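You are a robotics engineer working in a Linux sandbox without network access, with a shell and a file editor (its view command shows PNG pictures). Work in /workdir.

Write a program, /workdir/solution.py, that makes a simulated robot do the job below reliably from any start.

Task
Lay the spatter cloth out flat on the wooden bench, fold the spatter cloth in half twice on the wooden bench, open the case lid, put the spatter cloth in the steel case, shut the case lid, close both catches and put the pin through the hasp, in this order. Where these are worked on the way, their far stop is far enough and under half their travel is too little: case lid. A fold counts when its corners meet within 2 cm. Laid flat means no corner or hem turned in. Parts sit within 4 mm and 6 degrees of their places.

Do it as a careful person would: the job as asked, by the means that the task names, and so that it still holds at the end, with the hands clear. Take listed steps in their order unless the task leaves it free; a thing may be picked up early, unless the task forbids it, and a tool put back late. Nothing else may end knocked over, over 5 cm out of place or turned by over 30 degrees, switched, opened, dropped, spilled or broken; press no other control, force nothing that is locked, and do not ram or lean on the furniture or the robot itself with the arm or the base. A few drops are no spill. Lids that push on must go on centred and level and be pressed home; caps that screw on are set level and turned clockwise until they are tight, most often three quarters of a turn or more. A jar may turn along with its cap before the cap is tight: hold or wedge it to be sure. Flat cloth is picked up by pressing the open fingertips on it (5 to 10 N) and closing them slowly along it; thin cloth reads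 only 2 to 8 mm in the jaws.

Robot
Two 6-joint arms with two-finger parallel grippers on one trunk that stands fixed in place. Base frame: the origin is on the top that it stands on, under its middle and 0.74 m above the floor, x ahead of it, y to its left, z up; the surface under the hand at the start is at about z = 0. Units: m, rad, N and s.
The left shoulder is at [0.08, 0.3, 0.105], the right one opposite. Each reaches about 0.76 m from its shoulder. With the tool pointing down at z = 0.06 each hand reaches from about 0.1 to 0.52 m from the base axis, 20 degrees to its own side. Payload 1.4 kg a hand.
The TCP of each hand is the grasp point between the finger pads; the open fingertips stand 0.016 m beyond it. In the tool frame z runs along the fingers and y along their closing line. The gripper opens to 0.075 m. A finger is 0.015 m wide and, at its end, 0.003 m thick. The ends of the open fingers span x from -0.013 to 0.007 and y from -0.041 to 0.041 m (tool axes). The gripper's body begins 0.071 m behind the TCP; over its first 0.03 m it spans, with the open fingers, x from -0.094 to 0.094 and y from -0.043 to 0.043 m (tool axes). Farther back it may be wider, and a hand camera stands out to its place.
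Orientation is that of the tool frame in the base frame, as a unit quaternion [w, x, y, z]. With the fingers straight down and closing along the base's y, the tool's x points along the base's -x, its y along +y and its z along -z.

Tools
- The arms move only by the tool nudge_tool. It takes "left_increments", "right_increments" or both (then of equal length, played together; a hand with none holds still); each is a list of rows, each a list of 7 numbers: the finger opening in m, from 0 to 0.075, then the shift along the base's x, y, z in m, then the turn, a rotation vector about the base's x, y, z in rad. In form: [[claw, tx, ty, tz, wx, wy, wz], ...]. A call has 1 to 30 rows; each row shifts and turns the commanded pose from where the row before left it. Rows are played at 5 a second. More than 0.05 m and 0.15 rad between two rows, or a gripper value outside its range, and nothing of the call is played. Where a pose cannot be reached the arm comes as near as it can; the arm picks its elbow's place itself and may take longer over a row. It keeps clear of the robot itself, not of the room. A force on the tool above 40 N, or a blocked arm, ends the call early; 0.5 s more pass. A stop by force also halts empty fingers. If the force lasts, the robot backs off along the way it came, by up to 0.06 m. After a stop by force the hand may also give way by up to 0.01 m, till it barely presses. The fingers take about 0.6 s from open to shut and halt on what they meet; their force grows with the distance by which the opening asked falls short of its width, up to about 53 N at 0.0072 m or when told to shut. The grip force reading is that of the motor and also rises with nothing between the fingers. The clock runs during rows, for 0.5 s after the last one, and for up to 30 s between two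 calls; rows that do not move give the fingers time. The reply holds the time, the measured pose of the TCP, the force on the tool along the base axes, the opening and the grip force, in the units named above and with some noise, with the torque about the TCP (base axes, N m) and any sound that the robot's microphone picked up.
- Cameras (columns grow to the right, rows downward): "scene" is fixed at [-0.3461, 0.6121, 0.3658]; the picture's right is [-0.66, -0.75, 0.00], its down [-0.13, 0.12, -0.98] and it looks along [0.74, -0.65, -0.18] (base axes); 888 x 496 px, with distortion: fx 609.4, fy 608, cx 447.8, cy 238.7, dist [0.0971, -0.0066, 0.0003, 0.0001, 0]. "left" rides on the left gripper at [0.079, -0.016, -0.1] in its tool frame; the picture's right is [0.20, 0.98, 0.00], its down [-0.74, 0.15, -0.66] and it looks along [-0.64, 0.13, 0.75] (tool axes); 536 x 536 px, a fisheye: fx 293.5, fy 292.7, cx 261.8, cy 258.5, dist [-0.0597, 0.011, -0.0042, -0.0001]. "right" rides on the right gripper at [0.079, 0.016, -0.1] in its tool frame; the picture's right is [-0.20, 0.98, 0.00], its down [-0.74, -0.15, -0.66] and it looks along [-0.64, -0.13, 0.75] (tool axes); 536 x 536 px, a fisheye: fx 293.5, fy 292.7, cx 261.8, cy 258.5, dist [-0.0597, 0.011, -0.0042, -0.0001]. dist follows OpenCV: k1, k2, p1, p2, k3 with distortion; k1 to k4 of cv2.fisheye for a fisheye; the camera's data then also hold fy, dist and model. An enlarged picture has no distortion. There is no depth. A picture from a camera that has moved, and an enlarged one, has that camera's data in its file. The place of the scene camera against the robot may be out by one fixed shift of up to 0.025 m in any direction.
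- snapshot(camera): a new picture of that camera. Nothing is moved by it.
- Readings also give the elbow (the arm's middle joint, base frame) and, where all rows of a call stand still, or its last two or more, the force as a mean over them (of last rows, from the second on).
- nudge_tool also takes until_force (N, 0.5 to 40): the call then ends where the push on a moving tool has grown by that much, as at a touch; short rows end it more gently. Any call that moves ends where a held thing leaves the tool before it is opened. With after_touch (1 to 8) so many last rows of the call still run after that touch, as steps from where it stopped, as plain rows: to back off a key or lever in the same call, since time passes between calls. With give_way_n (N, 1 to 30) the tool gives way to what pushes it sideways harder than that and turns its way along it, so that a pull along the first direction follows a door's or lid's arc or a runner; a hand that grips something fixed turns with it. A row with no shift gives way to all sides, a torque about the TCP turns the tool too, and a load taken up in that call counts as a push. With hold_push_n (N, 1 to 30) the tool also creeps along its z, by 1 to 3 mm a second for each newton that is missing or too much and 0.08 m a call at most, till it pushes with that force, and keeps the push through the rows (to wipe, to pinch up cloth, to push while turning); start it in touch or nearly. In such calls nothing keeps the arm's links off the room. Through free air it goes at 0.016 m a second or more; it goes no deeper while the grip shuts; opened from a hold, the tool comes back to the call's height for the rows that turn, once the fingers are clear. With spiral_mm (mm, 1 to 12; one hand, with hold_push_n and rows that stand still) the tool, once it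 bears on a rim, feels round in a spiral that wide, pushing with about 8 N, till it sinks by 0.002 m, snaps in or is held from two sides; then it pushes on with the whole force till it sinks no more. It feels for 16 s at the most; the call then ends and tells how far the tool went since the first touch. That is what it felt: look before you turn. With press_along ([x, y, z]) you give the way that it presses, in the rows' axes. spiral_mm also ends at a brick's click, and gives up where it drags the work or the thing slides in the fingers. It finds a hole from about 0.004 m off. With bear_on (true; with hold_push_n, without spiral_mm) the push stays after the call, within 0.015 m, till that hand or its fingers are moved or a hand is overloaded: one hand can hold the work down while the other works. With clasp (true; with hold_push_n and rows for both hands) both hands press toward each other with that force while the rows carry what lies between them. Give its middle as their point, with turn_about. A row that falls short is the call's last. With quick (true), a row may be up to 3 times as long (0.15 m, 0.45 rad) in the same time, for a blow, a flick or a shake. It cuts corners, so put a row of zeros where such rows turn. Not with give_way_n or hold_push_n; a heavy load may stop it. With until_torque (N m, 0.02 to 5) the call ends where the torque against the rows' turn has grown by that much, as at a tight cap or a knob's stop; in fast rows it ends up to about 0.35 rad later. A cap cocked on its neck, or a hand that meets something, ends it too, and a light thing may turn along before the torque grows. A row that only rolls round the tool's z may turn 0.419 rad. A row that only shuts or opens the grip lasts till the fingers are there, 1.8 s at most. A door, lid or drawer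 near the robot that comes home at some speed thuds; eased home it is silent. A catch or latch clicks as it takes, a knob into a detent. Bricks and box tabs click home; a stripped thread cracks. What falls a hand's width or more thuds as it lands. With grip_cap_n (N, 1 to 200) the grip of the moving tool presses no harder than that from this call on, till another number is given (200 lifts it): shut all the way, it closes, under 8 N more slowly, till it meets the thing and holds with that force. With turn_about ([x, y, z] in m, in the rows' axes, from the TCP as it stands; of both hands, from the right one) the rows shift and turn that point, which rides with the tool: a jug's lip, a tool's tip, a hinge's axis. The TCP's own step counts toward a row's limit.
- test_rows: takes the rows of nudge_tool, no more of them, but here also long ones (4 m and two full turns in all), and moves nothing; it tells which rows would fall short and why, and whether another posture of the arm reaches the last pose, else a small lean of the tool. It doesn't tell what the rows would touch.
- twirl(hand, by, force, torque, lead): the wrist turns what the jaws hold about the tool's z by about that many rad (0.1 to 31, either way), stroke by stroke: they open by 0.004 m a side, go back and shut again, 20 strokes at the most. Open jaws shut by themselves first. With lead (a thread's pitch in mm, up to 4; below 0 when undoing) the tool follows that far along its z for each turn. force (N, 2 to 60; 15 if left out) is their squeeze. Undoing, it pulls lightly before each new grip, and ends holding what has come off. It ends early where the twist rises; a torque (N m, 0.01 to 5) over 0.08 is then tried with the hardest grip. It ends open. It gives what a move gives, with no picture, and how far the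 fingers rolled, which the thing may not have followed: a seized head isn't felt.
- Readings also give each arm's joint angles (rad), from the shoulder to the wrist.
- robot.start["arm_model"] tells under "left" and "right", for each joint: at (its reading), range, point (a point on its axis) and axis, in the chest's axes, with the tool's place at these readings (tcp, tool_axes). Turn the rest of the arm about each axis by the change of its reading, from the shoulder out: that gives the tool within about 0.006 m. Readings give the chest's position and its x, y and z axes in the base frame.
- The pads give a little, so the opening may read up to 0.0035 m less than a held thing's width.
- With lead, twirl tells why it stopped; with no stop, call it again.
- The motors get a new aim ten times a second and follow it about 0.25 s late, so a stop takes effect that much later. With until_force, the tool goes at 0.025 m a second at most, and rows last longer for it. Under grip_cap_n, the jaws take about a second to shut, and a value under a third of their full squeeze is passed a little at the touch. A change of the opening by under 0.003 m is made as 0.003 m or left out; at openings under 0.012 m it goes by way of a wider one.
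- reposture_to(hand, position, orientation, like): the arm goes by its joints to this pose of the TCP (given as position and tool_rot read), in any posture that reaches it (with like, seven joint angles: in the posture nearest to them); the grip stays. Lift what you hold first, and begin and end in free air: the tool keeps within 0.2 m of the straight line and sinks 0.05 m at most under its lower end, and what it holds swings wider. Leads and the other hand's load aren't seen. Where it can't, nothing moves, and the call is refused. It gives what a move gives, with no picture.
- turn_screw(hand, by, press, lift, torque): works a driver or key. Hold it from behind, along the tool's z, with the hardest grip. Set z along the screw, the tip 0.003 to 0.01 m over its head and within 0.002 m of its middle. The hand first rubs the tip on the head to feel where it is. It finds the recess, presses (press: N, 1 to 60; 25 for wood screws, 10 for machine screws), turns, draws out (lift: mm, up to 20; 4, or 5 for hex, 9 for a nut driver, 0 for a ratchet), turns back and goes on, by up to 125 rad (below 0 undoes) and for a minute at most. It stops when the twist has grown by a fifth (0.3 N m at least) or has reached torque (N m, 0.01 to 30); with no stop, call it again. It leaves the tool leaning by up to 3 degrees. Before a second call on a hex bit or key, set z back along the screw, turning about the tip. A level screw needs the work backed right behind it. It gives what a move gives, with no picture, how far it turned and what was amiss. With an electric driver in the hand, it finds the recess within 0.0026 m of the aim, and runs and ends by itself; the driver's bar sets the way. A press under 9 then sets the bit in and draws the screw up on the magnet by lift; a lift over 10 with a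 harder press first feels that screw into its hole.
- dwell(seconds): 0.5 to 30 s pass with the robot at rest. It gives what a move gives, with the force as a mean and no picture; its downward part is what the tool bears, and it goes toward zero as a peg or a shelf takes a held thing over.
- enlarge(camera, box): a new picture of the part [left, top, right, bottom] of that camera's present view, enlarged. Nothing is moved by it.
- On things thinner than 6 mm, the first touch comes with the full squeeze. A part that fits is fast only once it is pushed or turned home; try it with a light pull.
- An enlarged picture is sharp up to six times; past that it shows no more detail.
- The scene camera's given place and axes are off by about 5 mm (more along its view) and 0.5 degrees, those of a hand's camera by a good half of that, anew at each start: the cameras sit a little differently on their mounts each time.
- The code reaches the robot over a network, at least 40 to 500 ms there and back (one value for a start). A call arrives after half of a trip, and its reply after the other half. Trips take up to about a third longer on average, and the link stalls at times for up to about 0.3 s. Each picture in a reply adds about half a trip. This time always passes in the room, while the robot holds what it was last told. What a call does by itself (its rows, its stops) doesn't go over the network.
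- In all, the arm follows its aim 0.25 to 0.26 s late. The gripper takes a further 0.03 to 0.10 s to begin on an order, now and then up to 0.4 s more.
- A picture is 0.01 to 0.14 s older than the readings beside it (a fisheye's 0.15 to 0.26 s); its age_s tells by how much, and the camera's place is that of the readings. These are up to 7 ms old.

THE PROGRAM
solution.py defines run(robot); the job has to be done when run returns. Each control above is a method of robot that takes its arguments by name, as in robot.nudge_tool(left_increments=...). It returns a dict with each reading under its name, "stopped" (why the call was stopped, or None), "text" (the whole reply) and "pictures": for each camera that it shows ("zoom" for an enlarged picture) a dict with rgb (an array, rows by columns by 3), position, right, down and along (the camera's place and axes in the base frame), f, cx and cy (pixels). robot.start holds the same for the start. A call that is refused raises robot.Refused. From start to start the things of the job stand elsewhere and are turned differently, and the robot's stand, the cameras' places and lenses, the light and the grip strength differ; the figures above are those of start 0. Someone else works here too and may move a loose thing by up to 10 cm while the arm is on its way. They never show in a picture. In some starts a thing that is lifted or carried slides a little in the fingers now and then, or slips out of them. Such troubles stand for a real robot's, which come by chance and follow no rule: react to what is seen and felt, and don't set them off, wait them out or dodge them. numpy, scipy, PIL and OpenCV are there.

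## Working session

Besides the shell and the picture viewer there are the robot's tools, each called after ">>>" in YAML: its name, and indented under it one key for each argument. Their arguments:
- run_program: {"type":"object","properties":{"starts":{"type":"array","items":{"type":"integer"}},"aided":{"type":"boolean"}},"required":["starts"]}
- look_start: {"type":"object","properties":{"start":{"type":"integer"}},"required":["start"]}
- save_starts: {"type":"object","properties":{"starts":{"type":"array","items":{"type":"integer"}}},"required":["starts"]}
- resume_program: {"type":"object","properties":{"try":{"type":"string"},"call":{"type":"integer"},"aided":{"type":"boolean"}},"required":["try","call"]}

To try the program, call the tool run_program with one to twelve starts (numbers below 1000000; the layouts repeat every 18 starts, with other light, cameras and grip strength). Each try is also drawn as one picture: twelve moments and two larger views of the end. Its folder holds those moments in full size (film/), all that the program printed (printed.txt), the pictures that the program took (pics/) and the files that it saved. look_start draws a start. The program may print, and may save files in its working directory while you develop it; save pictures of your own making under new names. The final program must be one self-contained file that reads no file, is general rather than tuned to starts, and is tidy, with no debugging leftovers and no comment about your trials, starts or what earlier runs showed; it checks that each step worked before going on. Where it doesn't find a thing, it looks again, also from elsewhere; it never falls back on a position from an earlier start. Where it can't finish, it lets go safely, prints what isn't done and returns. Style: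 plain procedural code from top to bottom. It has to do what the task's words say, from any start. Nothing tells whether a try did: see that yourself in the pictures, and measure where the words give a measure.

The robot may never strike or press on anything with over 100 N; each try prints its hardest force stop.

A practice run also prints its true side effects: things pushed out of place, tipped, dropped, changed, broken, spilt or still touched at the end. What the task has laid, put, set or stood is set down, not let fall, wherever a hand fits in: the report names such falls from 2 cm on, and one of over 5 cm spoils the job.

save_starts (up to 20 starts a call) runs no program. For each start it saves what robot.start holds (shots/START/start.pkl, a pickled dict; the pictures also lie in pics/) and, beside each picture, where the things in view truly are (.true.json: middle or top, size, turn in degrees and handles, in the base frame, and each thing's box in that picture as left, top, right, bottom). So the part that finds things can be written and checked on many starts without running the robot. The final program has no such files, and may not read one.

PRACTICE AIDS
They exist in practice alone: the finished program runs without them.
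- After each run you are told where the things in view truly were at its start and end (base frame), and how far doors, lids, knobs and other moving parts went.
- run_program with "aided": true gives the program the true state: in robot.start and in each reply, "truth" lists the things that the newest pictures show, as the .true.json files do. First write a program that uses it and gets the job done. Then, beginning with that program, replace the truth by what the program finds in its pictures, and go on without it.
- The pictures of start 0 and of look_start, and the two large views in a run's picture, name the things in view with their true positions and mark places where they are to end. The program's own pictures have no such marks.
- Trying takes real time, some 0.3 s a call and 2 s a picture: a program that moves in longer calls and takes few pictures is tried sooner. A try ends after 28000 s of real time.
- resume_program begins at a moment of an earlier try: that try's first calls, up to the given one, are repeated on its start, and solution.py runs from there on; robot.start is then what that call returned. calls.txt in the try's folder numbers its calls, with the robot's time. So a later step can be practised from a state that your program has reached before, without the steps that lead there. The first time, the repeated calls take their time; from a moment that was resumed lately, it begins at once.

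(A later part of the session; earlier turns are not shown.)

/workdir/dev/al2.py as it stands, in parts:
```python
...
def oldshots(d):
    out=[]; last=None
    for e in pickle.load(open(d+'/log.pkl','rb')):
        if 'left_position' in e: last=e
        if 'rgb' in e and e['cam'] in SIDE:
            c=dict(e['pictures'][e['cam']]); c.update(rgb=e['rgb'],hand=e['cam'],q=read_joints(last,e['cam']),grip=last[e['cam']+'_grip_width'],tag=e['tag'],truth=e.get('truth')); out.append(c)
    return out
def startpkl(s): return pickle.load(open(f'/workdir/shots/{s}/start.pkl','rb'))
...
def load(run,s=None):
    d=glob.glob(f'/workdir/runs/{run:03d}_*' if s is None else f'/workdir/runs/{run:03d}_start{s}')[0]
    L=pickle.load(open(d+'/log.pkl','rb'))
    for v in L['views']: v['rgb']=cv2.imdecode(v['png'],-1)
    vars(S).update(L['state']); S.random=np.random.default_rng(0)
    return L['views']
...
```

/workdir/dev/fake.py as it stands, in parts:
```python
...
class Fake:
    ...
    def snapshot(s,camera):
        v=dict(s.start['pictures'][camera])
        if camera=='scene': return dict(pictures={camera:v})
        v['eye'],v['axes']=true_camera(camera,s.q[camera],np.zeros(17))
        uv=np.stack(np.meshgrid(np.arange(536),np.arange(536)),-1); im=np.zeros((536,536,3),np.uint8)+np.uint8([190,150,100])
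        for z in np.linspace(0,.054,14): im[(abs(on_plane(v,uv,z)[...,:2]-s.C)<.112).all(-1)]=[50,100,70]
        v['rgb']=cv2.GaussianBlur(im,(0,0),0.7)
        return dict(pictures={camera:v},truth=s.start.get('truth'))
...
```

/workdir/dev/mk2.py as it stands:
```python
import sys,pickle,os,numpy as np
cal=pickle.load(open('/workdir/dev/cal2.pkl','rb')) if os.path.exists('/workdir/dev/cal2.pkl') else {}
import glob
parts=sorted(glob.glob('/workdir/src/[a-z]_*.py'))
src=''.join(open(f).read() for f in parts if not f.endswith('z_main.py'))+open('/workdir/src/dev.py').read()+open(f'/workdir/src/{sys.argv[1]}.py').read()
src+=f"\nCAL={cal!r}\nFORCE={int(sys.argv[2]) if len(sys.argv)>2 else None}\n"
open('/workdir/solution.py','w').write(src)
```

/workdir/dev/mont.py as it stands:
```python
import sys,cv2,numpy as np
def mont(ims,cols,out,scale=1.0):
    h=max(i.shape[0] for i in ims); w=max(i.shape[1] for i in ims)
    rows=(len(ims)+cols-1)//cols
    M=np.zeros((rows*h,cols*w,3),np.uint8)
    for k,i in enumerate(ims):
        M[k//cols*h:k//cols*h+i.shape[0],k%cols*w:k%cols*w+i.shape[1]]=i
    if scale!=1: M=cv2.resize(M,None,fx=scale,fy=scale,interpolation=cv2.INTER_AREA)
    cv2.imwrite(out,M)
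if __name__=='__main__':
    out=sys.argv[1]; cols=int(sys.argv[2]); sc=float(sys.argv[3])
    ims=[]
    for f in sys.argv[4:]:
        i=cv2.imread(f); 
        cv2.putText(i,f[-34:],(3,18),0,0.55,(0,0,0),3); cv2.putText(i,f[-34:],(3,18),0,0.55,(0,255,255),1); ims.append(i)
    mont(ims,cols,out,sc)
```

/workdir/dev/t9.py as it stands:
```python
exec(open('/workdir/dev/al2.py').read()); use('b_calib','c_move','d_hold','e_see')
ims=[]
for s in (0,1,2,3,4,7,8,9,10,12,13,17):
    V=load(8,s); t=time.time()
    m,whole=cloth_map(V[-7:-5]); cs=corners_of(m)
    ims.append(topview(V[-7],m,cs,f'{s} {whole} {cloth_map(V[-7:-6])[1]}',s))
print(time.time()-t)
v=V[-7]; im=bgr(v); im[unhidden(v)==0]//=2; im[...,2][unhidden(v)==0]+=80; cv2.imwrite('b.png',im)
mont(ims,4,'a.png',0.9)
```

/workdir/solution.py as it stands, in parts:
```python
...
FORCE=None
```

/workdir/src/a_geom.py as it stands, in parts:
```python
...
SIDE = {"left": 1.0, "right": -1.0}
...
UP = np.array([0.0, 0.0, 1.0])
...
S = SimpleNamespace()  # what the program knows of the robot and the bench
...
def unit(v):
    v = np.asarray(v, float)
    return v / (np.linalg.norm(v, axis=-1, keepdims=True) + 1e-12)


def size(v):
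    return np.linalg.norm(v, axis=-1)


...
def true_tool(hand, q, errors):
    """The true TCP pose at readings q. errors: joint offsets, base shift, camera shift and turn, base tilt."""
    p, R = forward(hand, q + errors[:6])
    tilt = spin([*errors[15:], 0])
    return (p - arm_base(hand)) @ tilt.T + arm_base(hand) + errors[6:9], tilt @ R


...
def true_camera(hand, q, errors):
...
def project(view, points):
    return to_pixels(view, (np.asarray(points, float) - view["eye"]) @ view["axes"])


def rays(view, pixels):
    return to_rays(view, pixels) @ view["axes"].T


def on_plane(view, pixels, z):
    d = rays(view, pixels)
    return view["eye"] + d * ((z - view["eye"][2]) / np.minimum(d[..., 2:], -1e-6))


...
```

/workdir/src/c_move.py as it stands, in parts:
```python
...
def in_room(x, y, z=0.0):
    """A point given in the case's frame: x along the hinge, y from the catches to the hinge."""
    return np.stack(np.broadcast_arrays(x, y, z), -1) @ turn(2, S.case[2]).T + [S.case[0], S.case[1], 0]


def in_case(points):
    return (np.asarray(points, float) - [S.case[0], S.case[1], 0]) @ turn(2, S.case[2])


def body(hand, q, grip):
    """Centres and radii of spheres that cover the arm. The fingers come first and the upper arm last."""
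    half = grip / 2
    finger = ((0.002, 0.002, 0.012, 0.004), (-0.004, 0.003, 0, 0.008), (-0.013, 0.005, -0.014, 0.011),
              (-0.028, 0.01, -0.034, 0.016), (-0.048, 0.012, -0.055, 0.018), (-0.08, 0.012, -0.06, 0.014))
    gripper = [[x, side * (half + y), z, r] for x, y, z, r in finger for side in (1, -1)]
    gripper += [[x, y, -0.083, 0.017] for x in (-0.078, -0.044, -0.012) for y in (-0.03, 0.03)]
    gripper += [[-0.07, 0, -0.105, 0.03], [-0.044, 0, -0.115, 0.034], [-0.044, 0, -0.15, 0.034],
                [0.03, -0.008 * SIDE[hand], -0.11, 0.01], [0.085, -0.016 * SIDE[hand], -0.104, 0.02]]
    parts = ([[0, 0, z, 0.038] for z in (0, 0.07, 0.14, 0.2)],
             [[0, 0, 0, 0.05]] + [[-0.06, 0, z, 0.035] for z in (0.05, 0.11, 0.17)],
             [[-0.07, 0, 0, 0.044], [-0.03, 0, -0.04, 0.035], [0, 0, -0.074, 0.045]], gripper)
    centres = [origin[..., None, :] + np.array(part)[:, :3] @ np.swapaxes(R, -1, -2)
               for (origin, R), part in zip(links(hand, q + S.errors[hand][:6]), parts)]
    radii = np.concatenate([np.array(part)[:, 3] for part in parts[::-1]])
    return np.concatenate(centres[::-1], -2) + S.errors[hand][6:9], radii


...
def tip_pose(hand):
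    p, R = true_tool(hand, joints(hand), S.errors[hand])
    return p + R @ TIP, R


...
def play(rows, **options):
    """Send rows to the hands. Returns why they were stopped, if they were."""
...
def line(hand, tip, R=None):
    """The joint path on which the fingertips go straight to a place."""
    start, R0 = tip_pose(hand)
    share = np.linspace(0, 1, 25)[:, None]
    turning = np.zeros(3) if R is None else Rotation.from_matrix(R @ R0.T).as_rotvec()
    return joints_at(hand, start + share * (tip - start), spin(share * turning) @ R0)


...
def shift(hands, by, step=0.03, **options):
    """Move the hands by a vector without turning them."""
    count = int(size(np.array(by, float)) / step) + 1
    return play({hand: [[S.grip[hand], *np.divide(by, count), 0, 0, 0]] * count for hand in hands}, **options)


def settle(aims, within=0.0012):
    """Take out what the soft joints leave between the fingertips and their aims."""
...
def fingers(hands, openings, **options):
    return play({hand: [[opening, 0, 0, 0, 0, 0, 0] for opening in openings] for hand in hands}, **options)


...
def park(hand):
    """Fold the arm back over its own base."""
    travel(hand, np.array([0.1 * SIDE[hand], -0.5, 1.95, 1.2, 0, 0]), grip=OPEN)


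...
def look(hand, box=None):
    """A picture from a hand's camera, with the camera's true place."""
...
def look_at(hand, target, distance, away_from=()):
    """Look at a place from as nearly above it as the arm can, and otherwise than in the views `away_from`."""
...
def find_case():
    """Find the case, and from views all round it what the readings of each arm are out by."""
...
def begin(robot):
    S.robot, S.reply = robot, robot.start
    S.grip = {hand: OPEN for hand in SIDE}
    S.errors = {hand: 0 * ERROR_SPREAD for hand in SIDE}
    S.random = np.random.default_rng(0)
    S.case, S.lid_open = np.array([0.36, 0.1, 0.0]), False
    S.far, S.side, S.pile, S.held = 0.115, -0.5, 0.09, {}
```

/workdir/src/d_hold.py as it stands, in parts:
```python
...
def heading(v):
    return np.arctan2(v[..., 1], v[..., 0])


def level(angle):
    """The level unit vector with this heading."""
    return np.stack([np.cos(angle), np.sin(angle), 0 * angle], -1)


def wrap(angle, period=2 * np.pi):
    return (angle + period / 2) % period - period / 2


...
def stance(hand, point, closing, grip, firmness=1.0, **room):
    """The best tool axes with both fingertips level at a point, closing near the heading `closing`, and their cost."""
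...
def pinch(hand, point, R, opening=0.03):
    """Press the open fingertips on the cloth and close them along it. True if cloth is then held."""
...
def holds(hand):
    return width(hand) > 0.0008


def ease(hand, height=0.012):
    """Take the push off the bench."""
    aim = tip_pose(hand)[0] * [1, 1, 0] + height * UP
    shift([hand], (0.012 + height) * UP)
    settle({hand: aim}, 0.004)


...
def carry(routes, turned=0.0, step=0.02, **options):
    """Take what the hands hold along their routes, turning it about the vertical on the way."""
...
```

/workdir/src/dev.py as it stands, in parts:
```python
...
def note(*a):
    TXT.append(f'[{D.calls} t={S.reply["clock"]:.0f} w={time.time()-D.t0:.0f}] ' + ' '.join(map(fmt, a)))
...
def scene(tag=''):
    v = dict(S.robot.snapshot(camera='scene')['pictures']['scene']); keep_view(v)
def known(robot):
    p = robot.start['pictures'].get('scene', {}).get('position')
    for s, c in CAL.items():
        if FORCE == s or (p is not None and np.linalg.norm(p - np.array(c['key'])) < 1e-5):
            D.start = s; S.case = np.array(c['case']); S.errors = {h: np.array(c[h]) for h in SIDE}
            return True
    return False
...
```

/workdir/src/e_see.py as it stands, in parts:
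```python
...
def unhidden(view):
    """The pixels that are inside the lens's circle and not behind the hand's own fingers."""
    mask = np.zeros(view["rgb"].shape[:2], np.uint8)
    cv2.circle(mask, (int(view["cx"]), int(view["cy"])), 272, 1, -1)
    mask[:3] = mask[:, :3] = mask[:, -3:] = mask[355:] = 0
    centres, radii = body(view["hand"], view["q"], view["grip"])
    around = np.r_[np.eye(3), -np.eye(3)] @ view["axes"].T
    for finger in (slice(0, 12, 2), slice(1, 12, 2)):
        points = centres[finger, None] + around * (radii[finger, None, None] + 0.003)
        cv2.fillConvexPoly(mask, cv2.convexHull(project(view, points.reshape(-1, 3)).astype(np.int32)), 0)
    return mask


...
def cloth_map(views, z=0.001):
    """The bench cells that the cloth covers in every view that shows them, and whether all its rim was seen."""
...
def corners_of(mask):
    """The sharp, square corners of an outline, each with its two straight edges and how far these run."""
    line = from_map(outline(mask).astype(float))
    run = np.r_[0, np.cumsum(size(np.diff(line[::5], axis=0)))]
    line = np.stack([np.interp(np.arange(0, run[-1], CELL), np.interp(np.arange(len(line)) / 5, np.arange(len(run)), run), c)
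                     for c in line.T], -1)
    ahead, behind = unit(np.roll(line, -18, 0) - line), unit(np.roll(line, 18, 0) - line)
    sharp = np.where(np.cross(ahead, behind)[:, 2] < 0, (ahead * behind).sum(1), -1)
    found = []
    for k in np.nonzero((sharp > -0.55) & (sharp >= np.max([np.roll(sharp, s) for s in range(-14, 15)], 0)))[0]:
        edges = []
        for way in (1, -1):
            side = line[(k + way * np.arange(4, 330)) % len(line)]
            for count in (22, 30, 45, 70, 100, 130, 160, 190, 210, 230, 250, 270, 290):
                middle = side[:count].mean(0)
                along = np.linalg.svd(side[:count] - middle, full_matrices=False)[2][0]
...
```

View /workdir/dev/a.png

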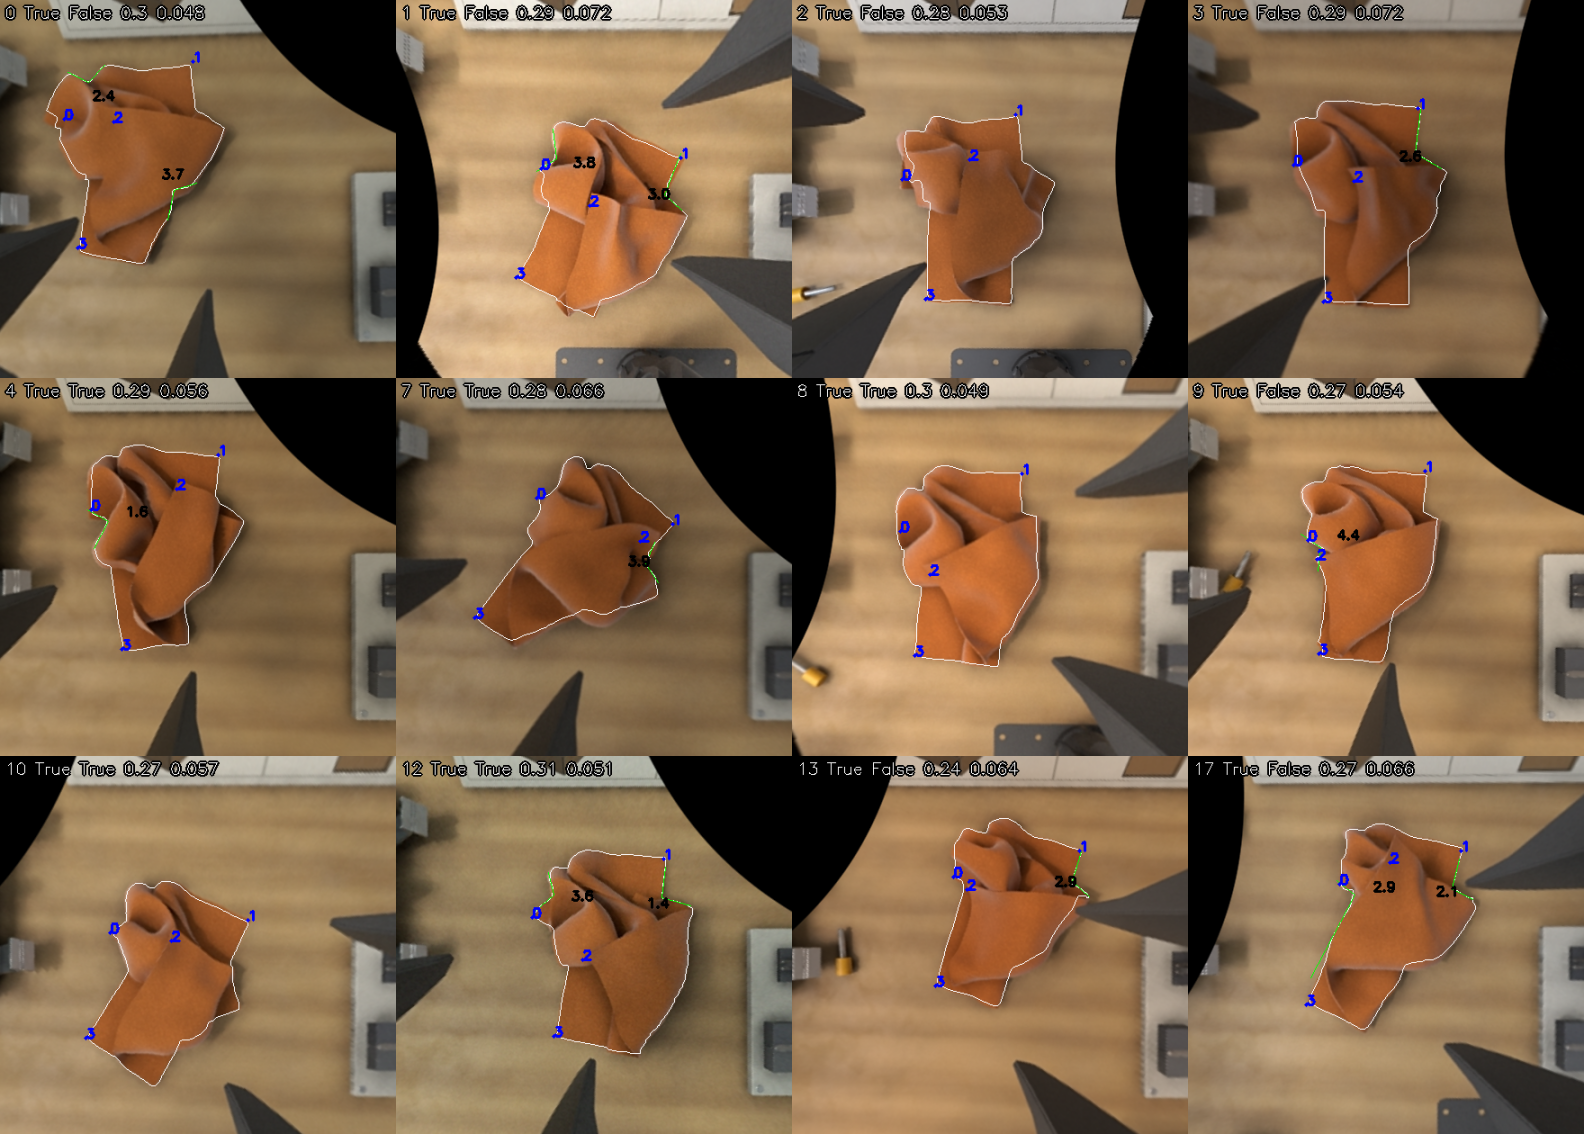

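View /workdir/dev/b.png

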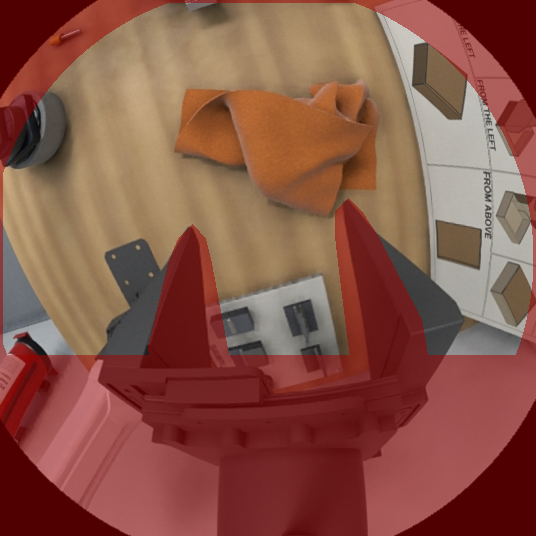

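```bash
cd /workdir/dev; cat > t10.py <<'EOF'
exec(open('/workdir/dev/al2.py').read())
V=[v for v in oldshots('/workdir/runs/007_start2') if v['hand']=='right']
a=V[5]; b=dict(startpkl(2)['pictures']['right'])
print(a['grip'])
ims=[]
for v in (a,b):
    im=(255*(v['rgb'][...,::-1]/255)**0.6).astype(np.uint8)[180:536].copy(); im=cv2.resize(im,None,fx=1.7,fy=1.7,interpolation=cv2.INTER_CUBIC)
    for u in range(0,536,50): cv2.putText(im,str(u),(int(u*1.7),12),0,0.4,(255,0,0)); cv2.line(im,(int(u*1.7),0),(int(u*1.7),700),(255,200,200),1)
    for u in range(200,536,50): cv2.putText(im,str(u),(0,int((u-180)*1.7)),0,0.4,(255,0,0)); cv2.line(im,(0,int((u-180)*1.7)),(1000,int((u-180)*1.7)),(255,200,200),1)
    ims.append(im)
mont(ims,2,'a.png')
EOF
python t10.py
```

```text
0.0
```

View /workdir/dev/a.png

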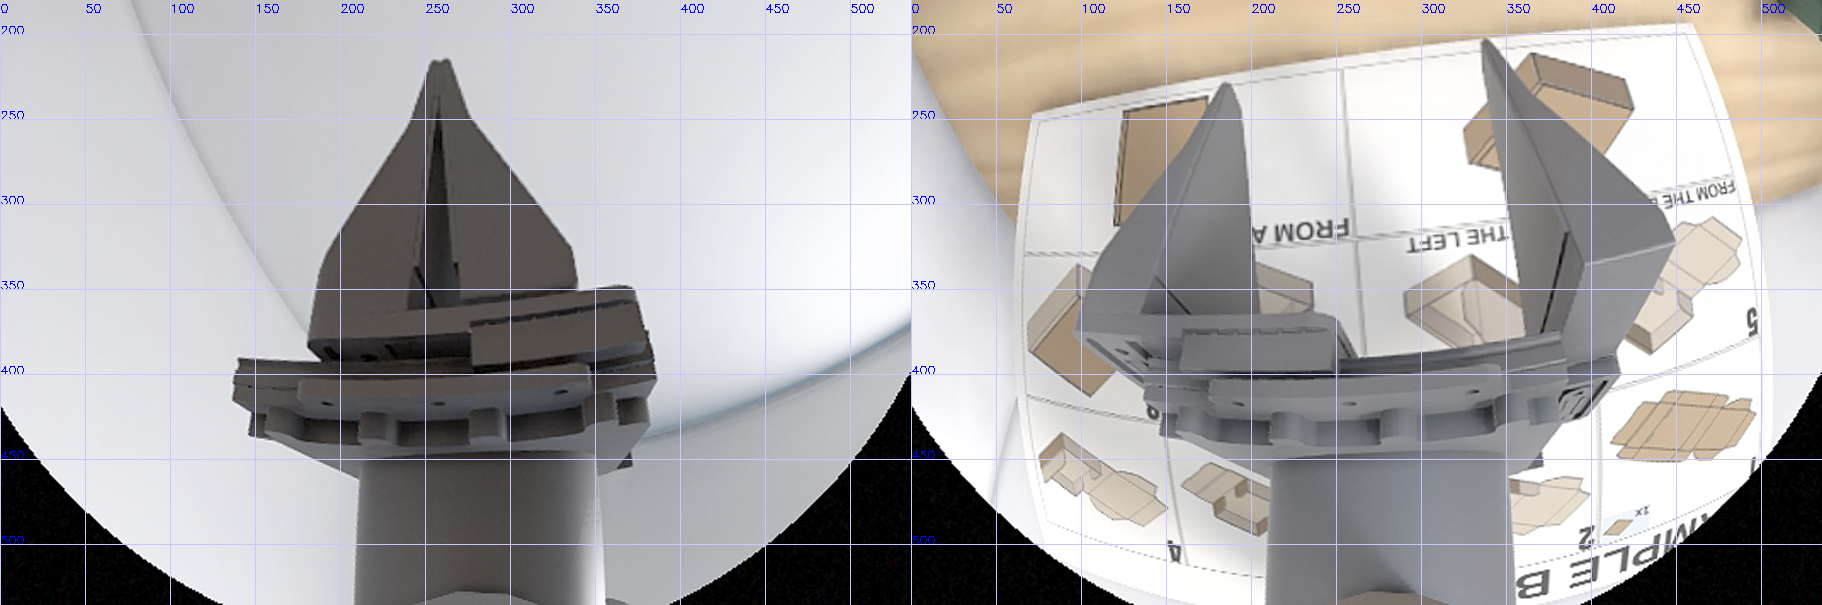

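```bash
cd /workdir/dev; cat > t10.py <<'EOF'
exec(open('/workdir/dev/al2.py').read())
cal=pickle.load(open('cal2.pkl','rb'))[2]; y=np.array(cal['right'])
v=dict(startpkl(2)['pictures']['right']); q=np.array([0,0,1.5,1,0,0]); e,A=true_camera('right',q,y); p,R=true_tool('right',q,y)
v['eye']=R.T@(e-p); v['axes']=R.T@A
def tri(a,b,sg):
    o=[v['eye'],v['eye']-[0,sg*0.0375,0]]; d=[rays(v,a),rays(v,b)]
    t=np.linalg.lstsq(np.c_[d[0],-d[1]],o[1]-o[0],rcond=None)[0]; print(a,(o[0]+t[0]*d[0]).round(4),(o[1]+t[1]*d[1]).round(4))
tri((263,214),(339,202),1); tri((255,215),(186,228),-1)
tri((277,250),(367,240),1); tri((336,326),(443,303),1); tri((339,347),(449,322),1); tri((268,335),(386,317),1)
tri((241,252),(158,263),-1); tri((189,336),(107,338),-1); tri((181,378),(97,374),-1); tri((244,336),(144,342),-1); tri((371,348),(246,364),-1)
EOF
python t10.py
```

```text
(263, 214) [0.0071 0.0023 0.0141] [0.0073 0.0023 0.0143]
(255, 215) [ 0.0049 -0.0022  0.0179] [ 0.0048 -0.0022  0.0178]
(277, 250) [ 0.0069  0.0081 -0.0144] [ 0.0058  0.008  -0.0153]
(336, 326) [ 0.008   0.0251 -0.0556] [ 0.0082  0.0251 -0.0553]
(339, 347) [ 0.0067  0.025  -0.0625] [ 0.0069  0.025  -0.0622]
(268, 335) [ 0.0074  0.004  -0.0552] [ 0.0074  0.004  -0.0552]
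(241, 252) [ 0.0108 -0.0059 -0.0169] [ 0.0115 -0.0058 -0.0162]
(189, 336) [ 0.0064 -0.0236 -0.0521] [ 0.0066 -0.0236 -0.0518]
(181, 378) [ 0.0045 -0.025  -0.0676] [ 0.0045 -0.025  -0.0677]
(244, 336) [ 0.0071 -0.0038 -0.0544] [ 0.0071 -0.0038 -0.0543]
(371, 348) [ 0.0062  0.0345 -0.0645] [ 0.0063  0.0345 -0.0643]
```

```bash
cd /workdir/src; python - <<'EOF'
s=open('e_see.py').read()
a=s.index('    centres, radii = body(view'); b=s.index('    return mask\n')
s=s[:a]+'''    p, R = true_tool(view["hand"], view["q"], S.errors[view["hand"]])
    finger = np.array([[0.009, -0.002, 0.019], [0.009, 0.006, 0.019], [0.009, 0.03, -0.054], [0.009, 0.03, -0.07],
                       [-0.05, -0.002, -0.06], [-0.013, -0.002, 0.016]]) + [0, view["grip"] / 2, 0]
    for side in (1, -1):
        cv2.fillPoly(mask, [project(view, p + (finger * [1, side, 1]) @ R.T).round().astype(np.int32)], 0)
'''+s[b:]
s=s.replace("np.cross(ahead, behind)[:, 2] < 0","np.cross(ahead, behind)[:, 2] > 0")
open('e_see.py','w').write(s)
s=open('c_move.py').read()
s=s.replace('''    finger = ((0.002, 0.002, 0.012, 0.004), (-0.004, 0.003, 0, 0.008), (-0.013, 0.005, -0.014, 0.011),
              (-0.028, 0.01, -0.034, 0.016), (-0.048, 0.012, -0.055, 0.018), (-0.08, 0.012, -0.06, 0.014))''','''    finger = ((0.002, 0.002, 0.012, 0.004), (-0.002, 0.003, 0, 0.008), (-0.008, 0.004, -0.015, 0.012),
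              (-0.012, 0.007, -0.035, 0.016), (-0.006, 0.012, -0.058, 0.015), (-0.04, 0.008, -0.052, 0.02),
              (-0.08, 0.012, -0.06, 0.014))''')
open('c_move.py','w').write(s)
EOF
cd ../dev; python t9.py; python -c "
import cv2,numpy as np
a=cv2.imread('a.png');b=cv2.imread('b.png');a[-300:,-300:]=cv2.resize(b,(300,300));cv2.imwrite('a.png',cv2.resize(a,None,fx=.8,fy=.8))"
```

```text
0.2207028865814209
```

View /workdir/dev/a.png

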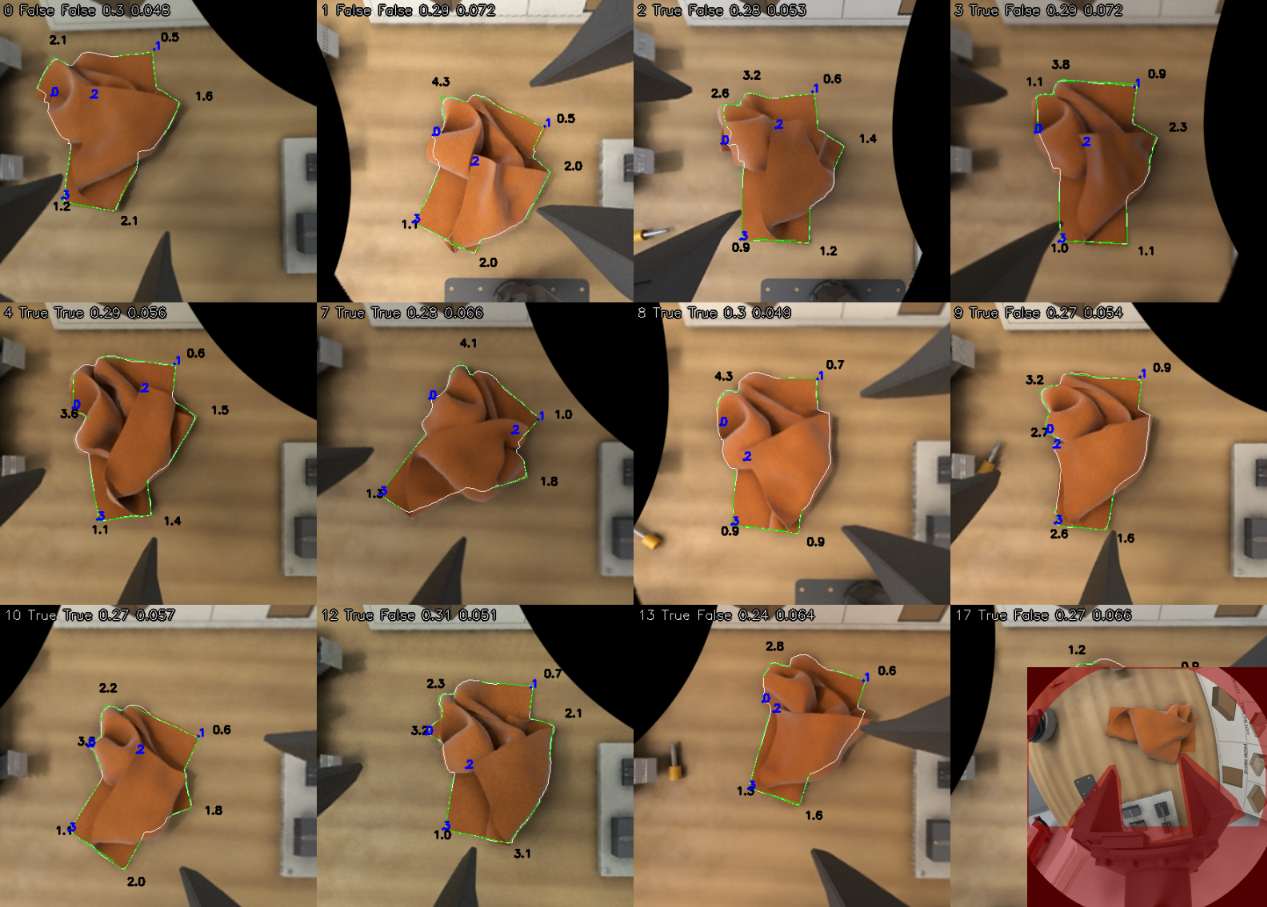

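```bash
cd /workdir/src; cat >> dev.py <<'EOF'
def true_corners():
    c = np.array(D.truth['spatter cloth']['own_corners']) - [*CS[D.start % 18], 0]
    return in_room(*c.T)
CS=[(.37,.095),(.32,.095),(.32,.095),(.37,.045),(.42,.095),(.32,.095),(.42,.095),(.42,.045),(.32,.145),(.37,.095),(.42,.095),(.32,.095),(.42,.045),(.37,.145),(.32,.095),(.32,.095),(.32,.145),(.32,.195)]
def dev_begin(robot):
    begin(robot)
    if not known(robot): find_case()
    elif FORCE is None:
        shift(SIDE, [-0.08, 0, 0.02])
        for hand in SIDE: park(hand)
EOF
cat > x2.py <<'EOF'
def survey(n=1):
    vs=[]
    for k in range(n): vs.append(look_at('right',in_room(-0.04,-0.35),0.37,vs))
    mask,whole=cloth_map(vs); return corners_of(mask)
def take(hand,k,cs):
    t=true_corners()[k]; c=min(cs,key=lambda c:size(c['point']-t)) if cs else None
    if c is None or size(c['point']-t)>0.02:
        note('corner not seen',k); c=dict(point=t*[1,1,0],inward=unit((true_corners().mean(0)-t)*[1,1,0]))
    p=c['point']+0.024*c['inward']
    R,cost=stance(hand,p,heading(c['inward'])+np.pi/2,0.028,firmness=0.15)
    note('take',hand,k,in_case(p),'lean',np.arccos(-R[2,2]),'closing',np.degrees(wrap(heading(R[:,1])-heading(c['inward']),np.pi)),cost)
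    ok=pinch(hand,p,R,0.028); ease(hand,0.02); look(hand); note('held',ok,holds(hand)); return holds(hand)
def pose_pair(mid,way,span,z): return {'left':mid-level(way)*span/2+z*UP,'right':mid+level(way)*span/2+z*UP}
def stretch(mid,way,z,spans):
    for sp in spans:
        a=pose_pair(mid,way,sp,z); d=(spans[1]-spans[0])/2
        play({'left':[[0,*(-d*level(way)),0,0,0],[0]*7,[0]*7],'right':[[0,*(d*level(way)),0,0,0],[0]*7,[0]*7]})
        f=np.array(S.reply['left_force'])-S.reply['right_force']
        note('span',sp,size(tip_pose('left')[0]-tip_pose('right')[0]),'pull',f@level(way)/2)
        if f@level(way)/2>4: break
    return size(tip_pose('left')[0]-tip_pose('right')[0])
def release(hands):
    fingers(hands,[0.012,0.025,0.035]); shift(hands,0.07*UP)
def main(robot):
    dev_begin(robot); s=D.start
    cs=survey(2)
    if s in (0,2):
        take('right',1,cs); top=in_room(-0.13,-0.24,0.37)
        carry({'right':[in_room(0,-0.35,0.15),in_room(-0.05,-0.3,0.3),top]}); scene()
        carry({'right':[top+(in_room(0.08,-0.47,0.012)-top)*t for t in (.33,.66,1)]}); release(['right']); survey(1); return
    take('right',1,cs); take('left',3,cs)
    now=heading(tip_pose('right')[0]-tip_pose('left')[0]); way=S.case[2]-1.15; n=level(way+np.pi/2)
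    end=in_room(-0.09,-0.345); mid=end+0.11*n
    a=pose_pair((tip_pose('right')[0]+tip_pose('left')[0])/2*[1,1,0],now,0.25,0.12); b=pose_pair(mid,way,0.29,0.21)
    carry({h:[a[h],b[h]] for h in SIDE},wrap(way-now)); settle(b,0.004)
    span=stretch(mid,way,0.21,np.arange(0.30,0.39,0.01))-0.008; scene(); look('left'); look('right')
    P=[pose_pair(m,way,span,z) for m,z in ((mid,0.18),(end+0.05*n,0.11),(end,0.02))]
    carry({h:[p[h] for p in P] for h in SIDE})
    release(['right']); S.pile=0.05
    cs=survey(2)
    k=0 if s in (1,9) else 2; hang,span=(0.30,0.19) if k==0 else (0.24,0.25)
    take('right',k,cs)
    now=heading(tip_pose('right')[0]-tip_pose('left')[0]); way=S.case[2]-np.pi/2; n=level(way+np.pi/2)
    mid=in_room(0.09,-0.345); end=mid-(hang-0.017)*n
    a=pose_pair(in_room(-0.03,-0.3),now+wrap(way-now)/3,span-0.02,0.15); b=pose_pair(in_room(0.03,-0.345),way,span-0.02,hang+0.01)
    carry({h:[a[h],b[h]] for h in SIDE},wrap(way-now)); settle(b,0.004)
    span=stretch(mid,way,0.21,np.arange(span-0.01,span+0.06,0.01))-0.008; scene(); look('left'); look('right')
    P=[pose_pair(m,way,span,z) for m,z in ((mid,hang),(mid,hang-0.025),(mid*0.6+end*0.4,hang*0.6),(end,0.015))]
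    carry({h:[p[h] for p in P] for h in SIDE}); look('left'); look('right')
    release(SIDE); park('left'); survey(2)
EOF
cd ../dev; python mk2.py x2; python fake.py 1 3 0 | cut -c1-200; for s in 1 3 8; do python fake.py $s >/dev/null; grep -E "carry|take" /tmp/log.txt | cut -c1-140; done
```

```text
              ~~~~~~~^^^^^^
  File "/workdir/solution.py", line 184, in outline
    return max(cv2.findContours(mask.astype(np.uint8), cv2.RETR_EXTERNAL, cv2.CHAIN_APPROX_NONE)[0], key=len)[:, 0]
                                ^^^^^^^^^^^
AttributeError: 'NoneType' object has no attribute 'astype'

1 sim 11 cpu 2 ['Traceback (most recent call last):\n  File "/workdir/solution.py", line 770, in run\n    try: main(robot)\n         ~~~~^^^^^^^\n  File "/workdir/solution.py", line 809, in main\n    
              ~~~~~~~^^^^^^
  File "/workdir/solution.py", line 184, in outline
    return max(cv2.findContours(mask.astype(np.uint8), cv2.RETR_EXTERNAL, cv2.CHAIN_APPROX_NONE)[0], key=len)[:, 0]
                                ^^^^^^^^^^^
AttributeError: 'NoneType' object has no attribute 'astype'

3 sim 10 cpu 2 ['Traceback (most recent call last):\n  File "/workdir/solution.py", line 770, in run\n    try: main(robot)\n         ~~~~^^^^^^^\n  File "/workdir/solution.py", line 809, in main\n    
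              ~~~~~~~^^^^^^
  File "/workdir/solution.py", line 184, in outline
    return max(cv2.findContours(mask.astype(np.uint8), cv2.RETR_EXTERNAL, cv2.CHAIN_APPROX_NONE)[0], key=len)[:, 0]
                                ^^^^^^^^^^^
AttributeError: 'NoneType' object has no attribute 'astype'

0 sim 11 cpu 2 ['Traceback (most recent call last):\n  File "/workdir/solution.py", line 770, in run\n    try: main(robot)\n         ~~~~^^^^^^^\n  File "/workdir/solution.py", line 809, in main\n    
```

```bash
cd /workdir/dev; python - <<'EOF'
s=open('fake.py').read()
s=s.replace("true_camera(camera,s.q[camera],np.zeros(17))","true_camera(camera,s.q[camera],S.errors[camera] if D.start is not None else np.zeros(17))")
s=s.replace("        for z in np.linspace(0,.054,14)","        im[(abs(on_plane(v,uv,0)[...,:2]-s.C-[-.04,-.35])<[.12,.145]).all(-1)]=[200,110,55]\n        for z in np.linspace(0,.054,14)")
open('fake.py','w').write(s)
EOF
for s in 1 3 8 0; do python fake.py $s | cut -c1-150; grep -E "carry|take" /tmp/log.txt | cut -c1-140; done
```

```text
orners()[k]; c=min(cs,key=lambda c:size(c['point']-t)) if cs else None
      ~~~~~~~~~~~~^^
  File "/workdir/solution.py", line 775, in true_corners
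    c = np.array(D.truth['spatter cloth']['own_corners']) - [*CS[D.start % 18], 0]
                 ~~~~~~~^^^^^^^^^^^^^^^^^
KeyError: 'spatter cloth'

1 sim 11 cpu 2 ['Traceback (most recent call last):\n  File "/workdir/solution.py", line 770, in run\n    try: main(robot)\n         ~~~~^^^^^^^\n  Fi
    take('right',1,cs); take('left',3,cs)
  File "/workdir/solution.py", line 789, in take
orners()[k]; c=min(cs,key=lambda c:size(c['point']-t)) if cs else None
      ~~~~~~~~~~~~^^
  File "/workdir/solution.py", line 775, in true_corners
    c = np.array(D.truth['spatter cloth']['own_corners']) - [*CS[D.start % 18], 0]
                 ~~~~~~~^^^^^^^^^^^^^^^^^
KeyError: 'spatter cloth'

3 sim 10 cpu 2 ['Traceback (most recent call last):\n  File "/workdir/solution.py", line 770, in run\n    try: main(robot)\n         ~~~~^^^^^^^\n  Fi
    take('right',1,cs); take('left',3,cs)
  File "/workdir/solution.py", line 789, in take
orners()[k]; c=min(cs,key=lambda c:size(c['point']-t)) if cs else None
      ~~~~~~~~~~~~^^
  File "/workdir/solution.py", line 775, in true_corners
    c = np.array(D.truth['spatter cloth']['own_corners']) - [*CS[D.start % 18], 0]
                 ~~~~~~~^^^^^^^^^^^^^^^^^
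KeyError: 'spatter cloth'

8 sim 10 cpu 2 ['Traceback (most recent call last):\n  File "/workdir/solution.py", line 770, in run\n    try: main(robot)\n         ~~~~^^^^^^^\n  Fi
    take('right',1,cs); take('left',3,cs)
  File "/workdir/solution.py", line 789, in take
orners()[k]; c=min(cs,key=lambda c:size(c['point']-t)) if cs else None
      ~~~~~~~~~~~~^^
  File "/workdir/solution.py", line 775, in true_corners
    c = np.array(D.truth['spatter cloth']['own_corners']) - [*CS[D.start % 18], 0]
                 ~~~~~~~^^^^^^^^^^^^^^^^^
KeyError: 'spatter cloth'

0 sim 11 cpu 2 ['Traceback (most recent call last):\n  File "/workdir/solution.py", line 770, in run\n    try: main(robot)\n         ~~~~^^^^^^^\n  Fi
    take('right',1,cs); top=in_room(-0.13,-0.24,0.37)
  File "/workdir/solution.py", line 789, in take
```

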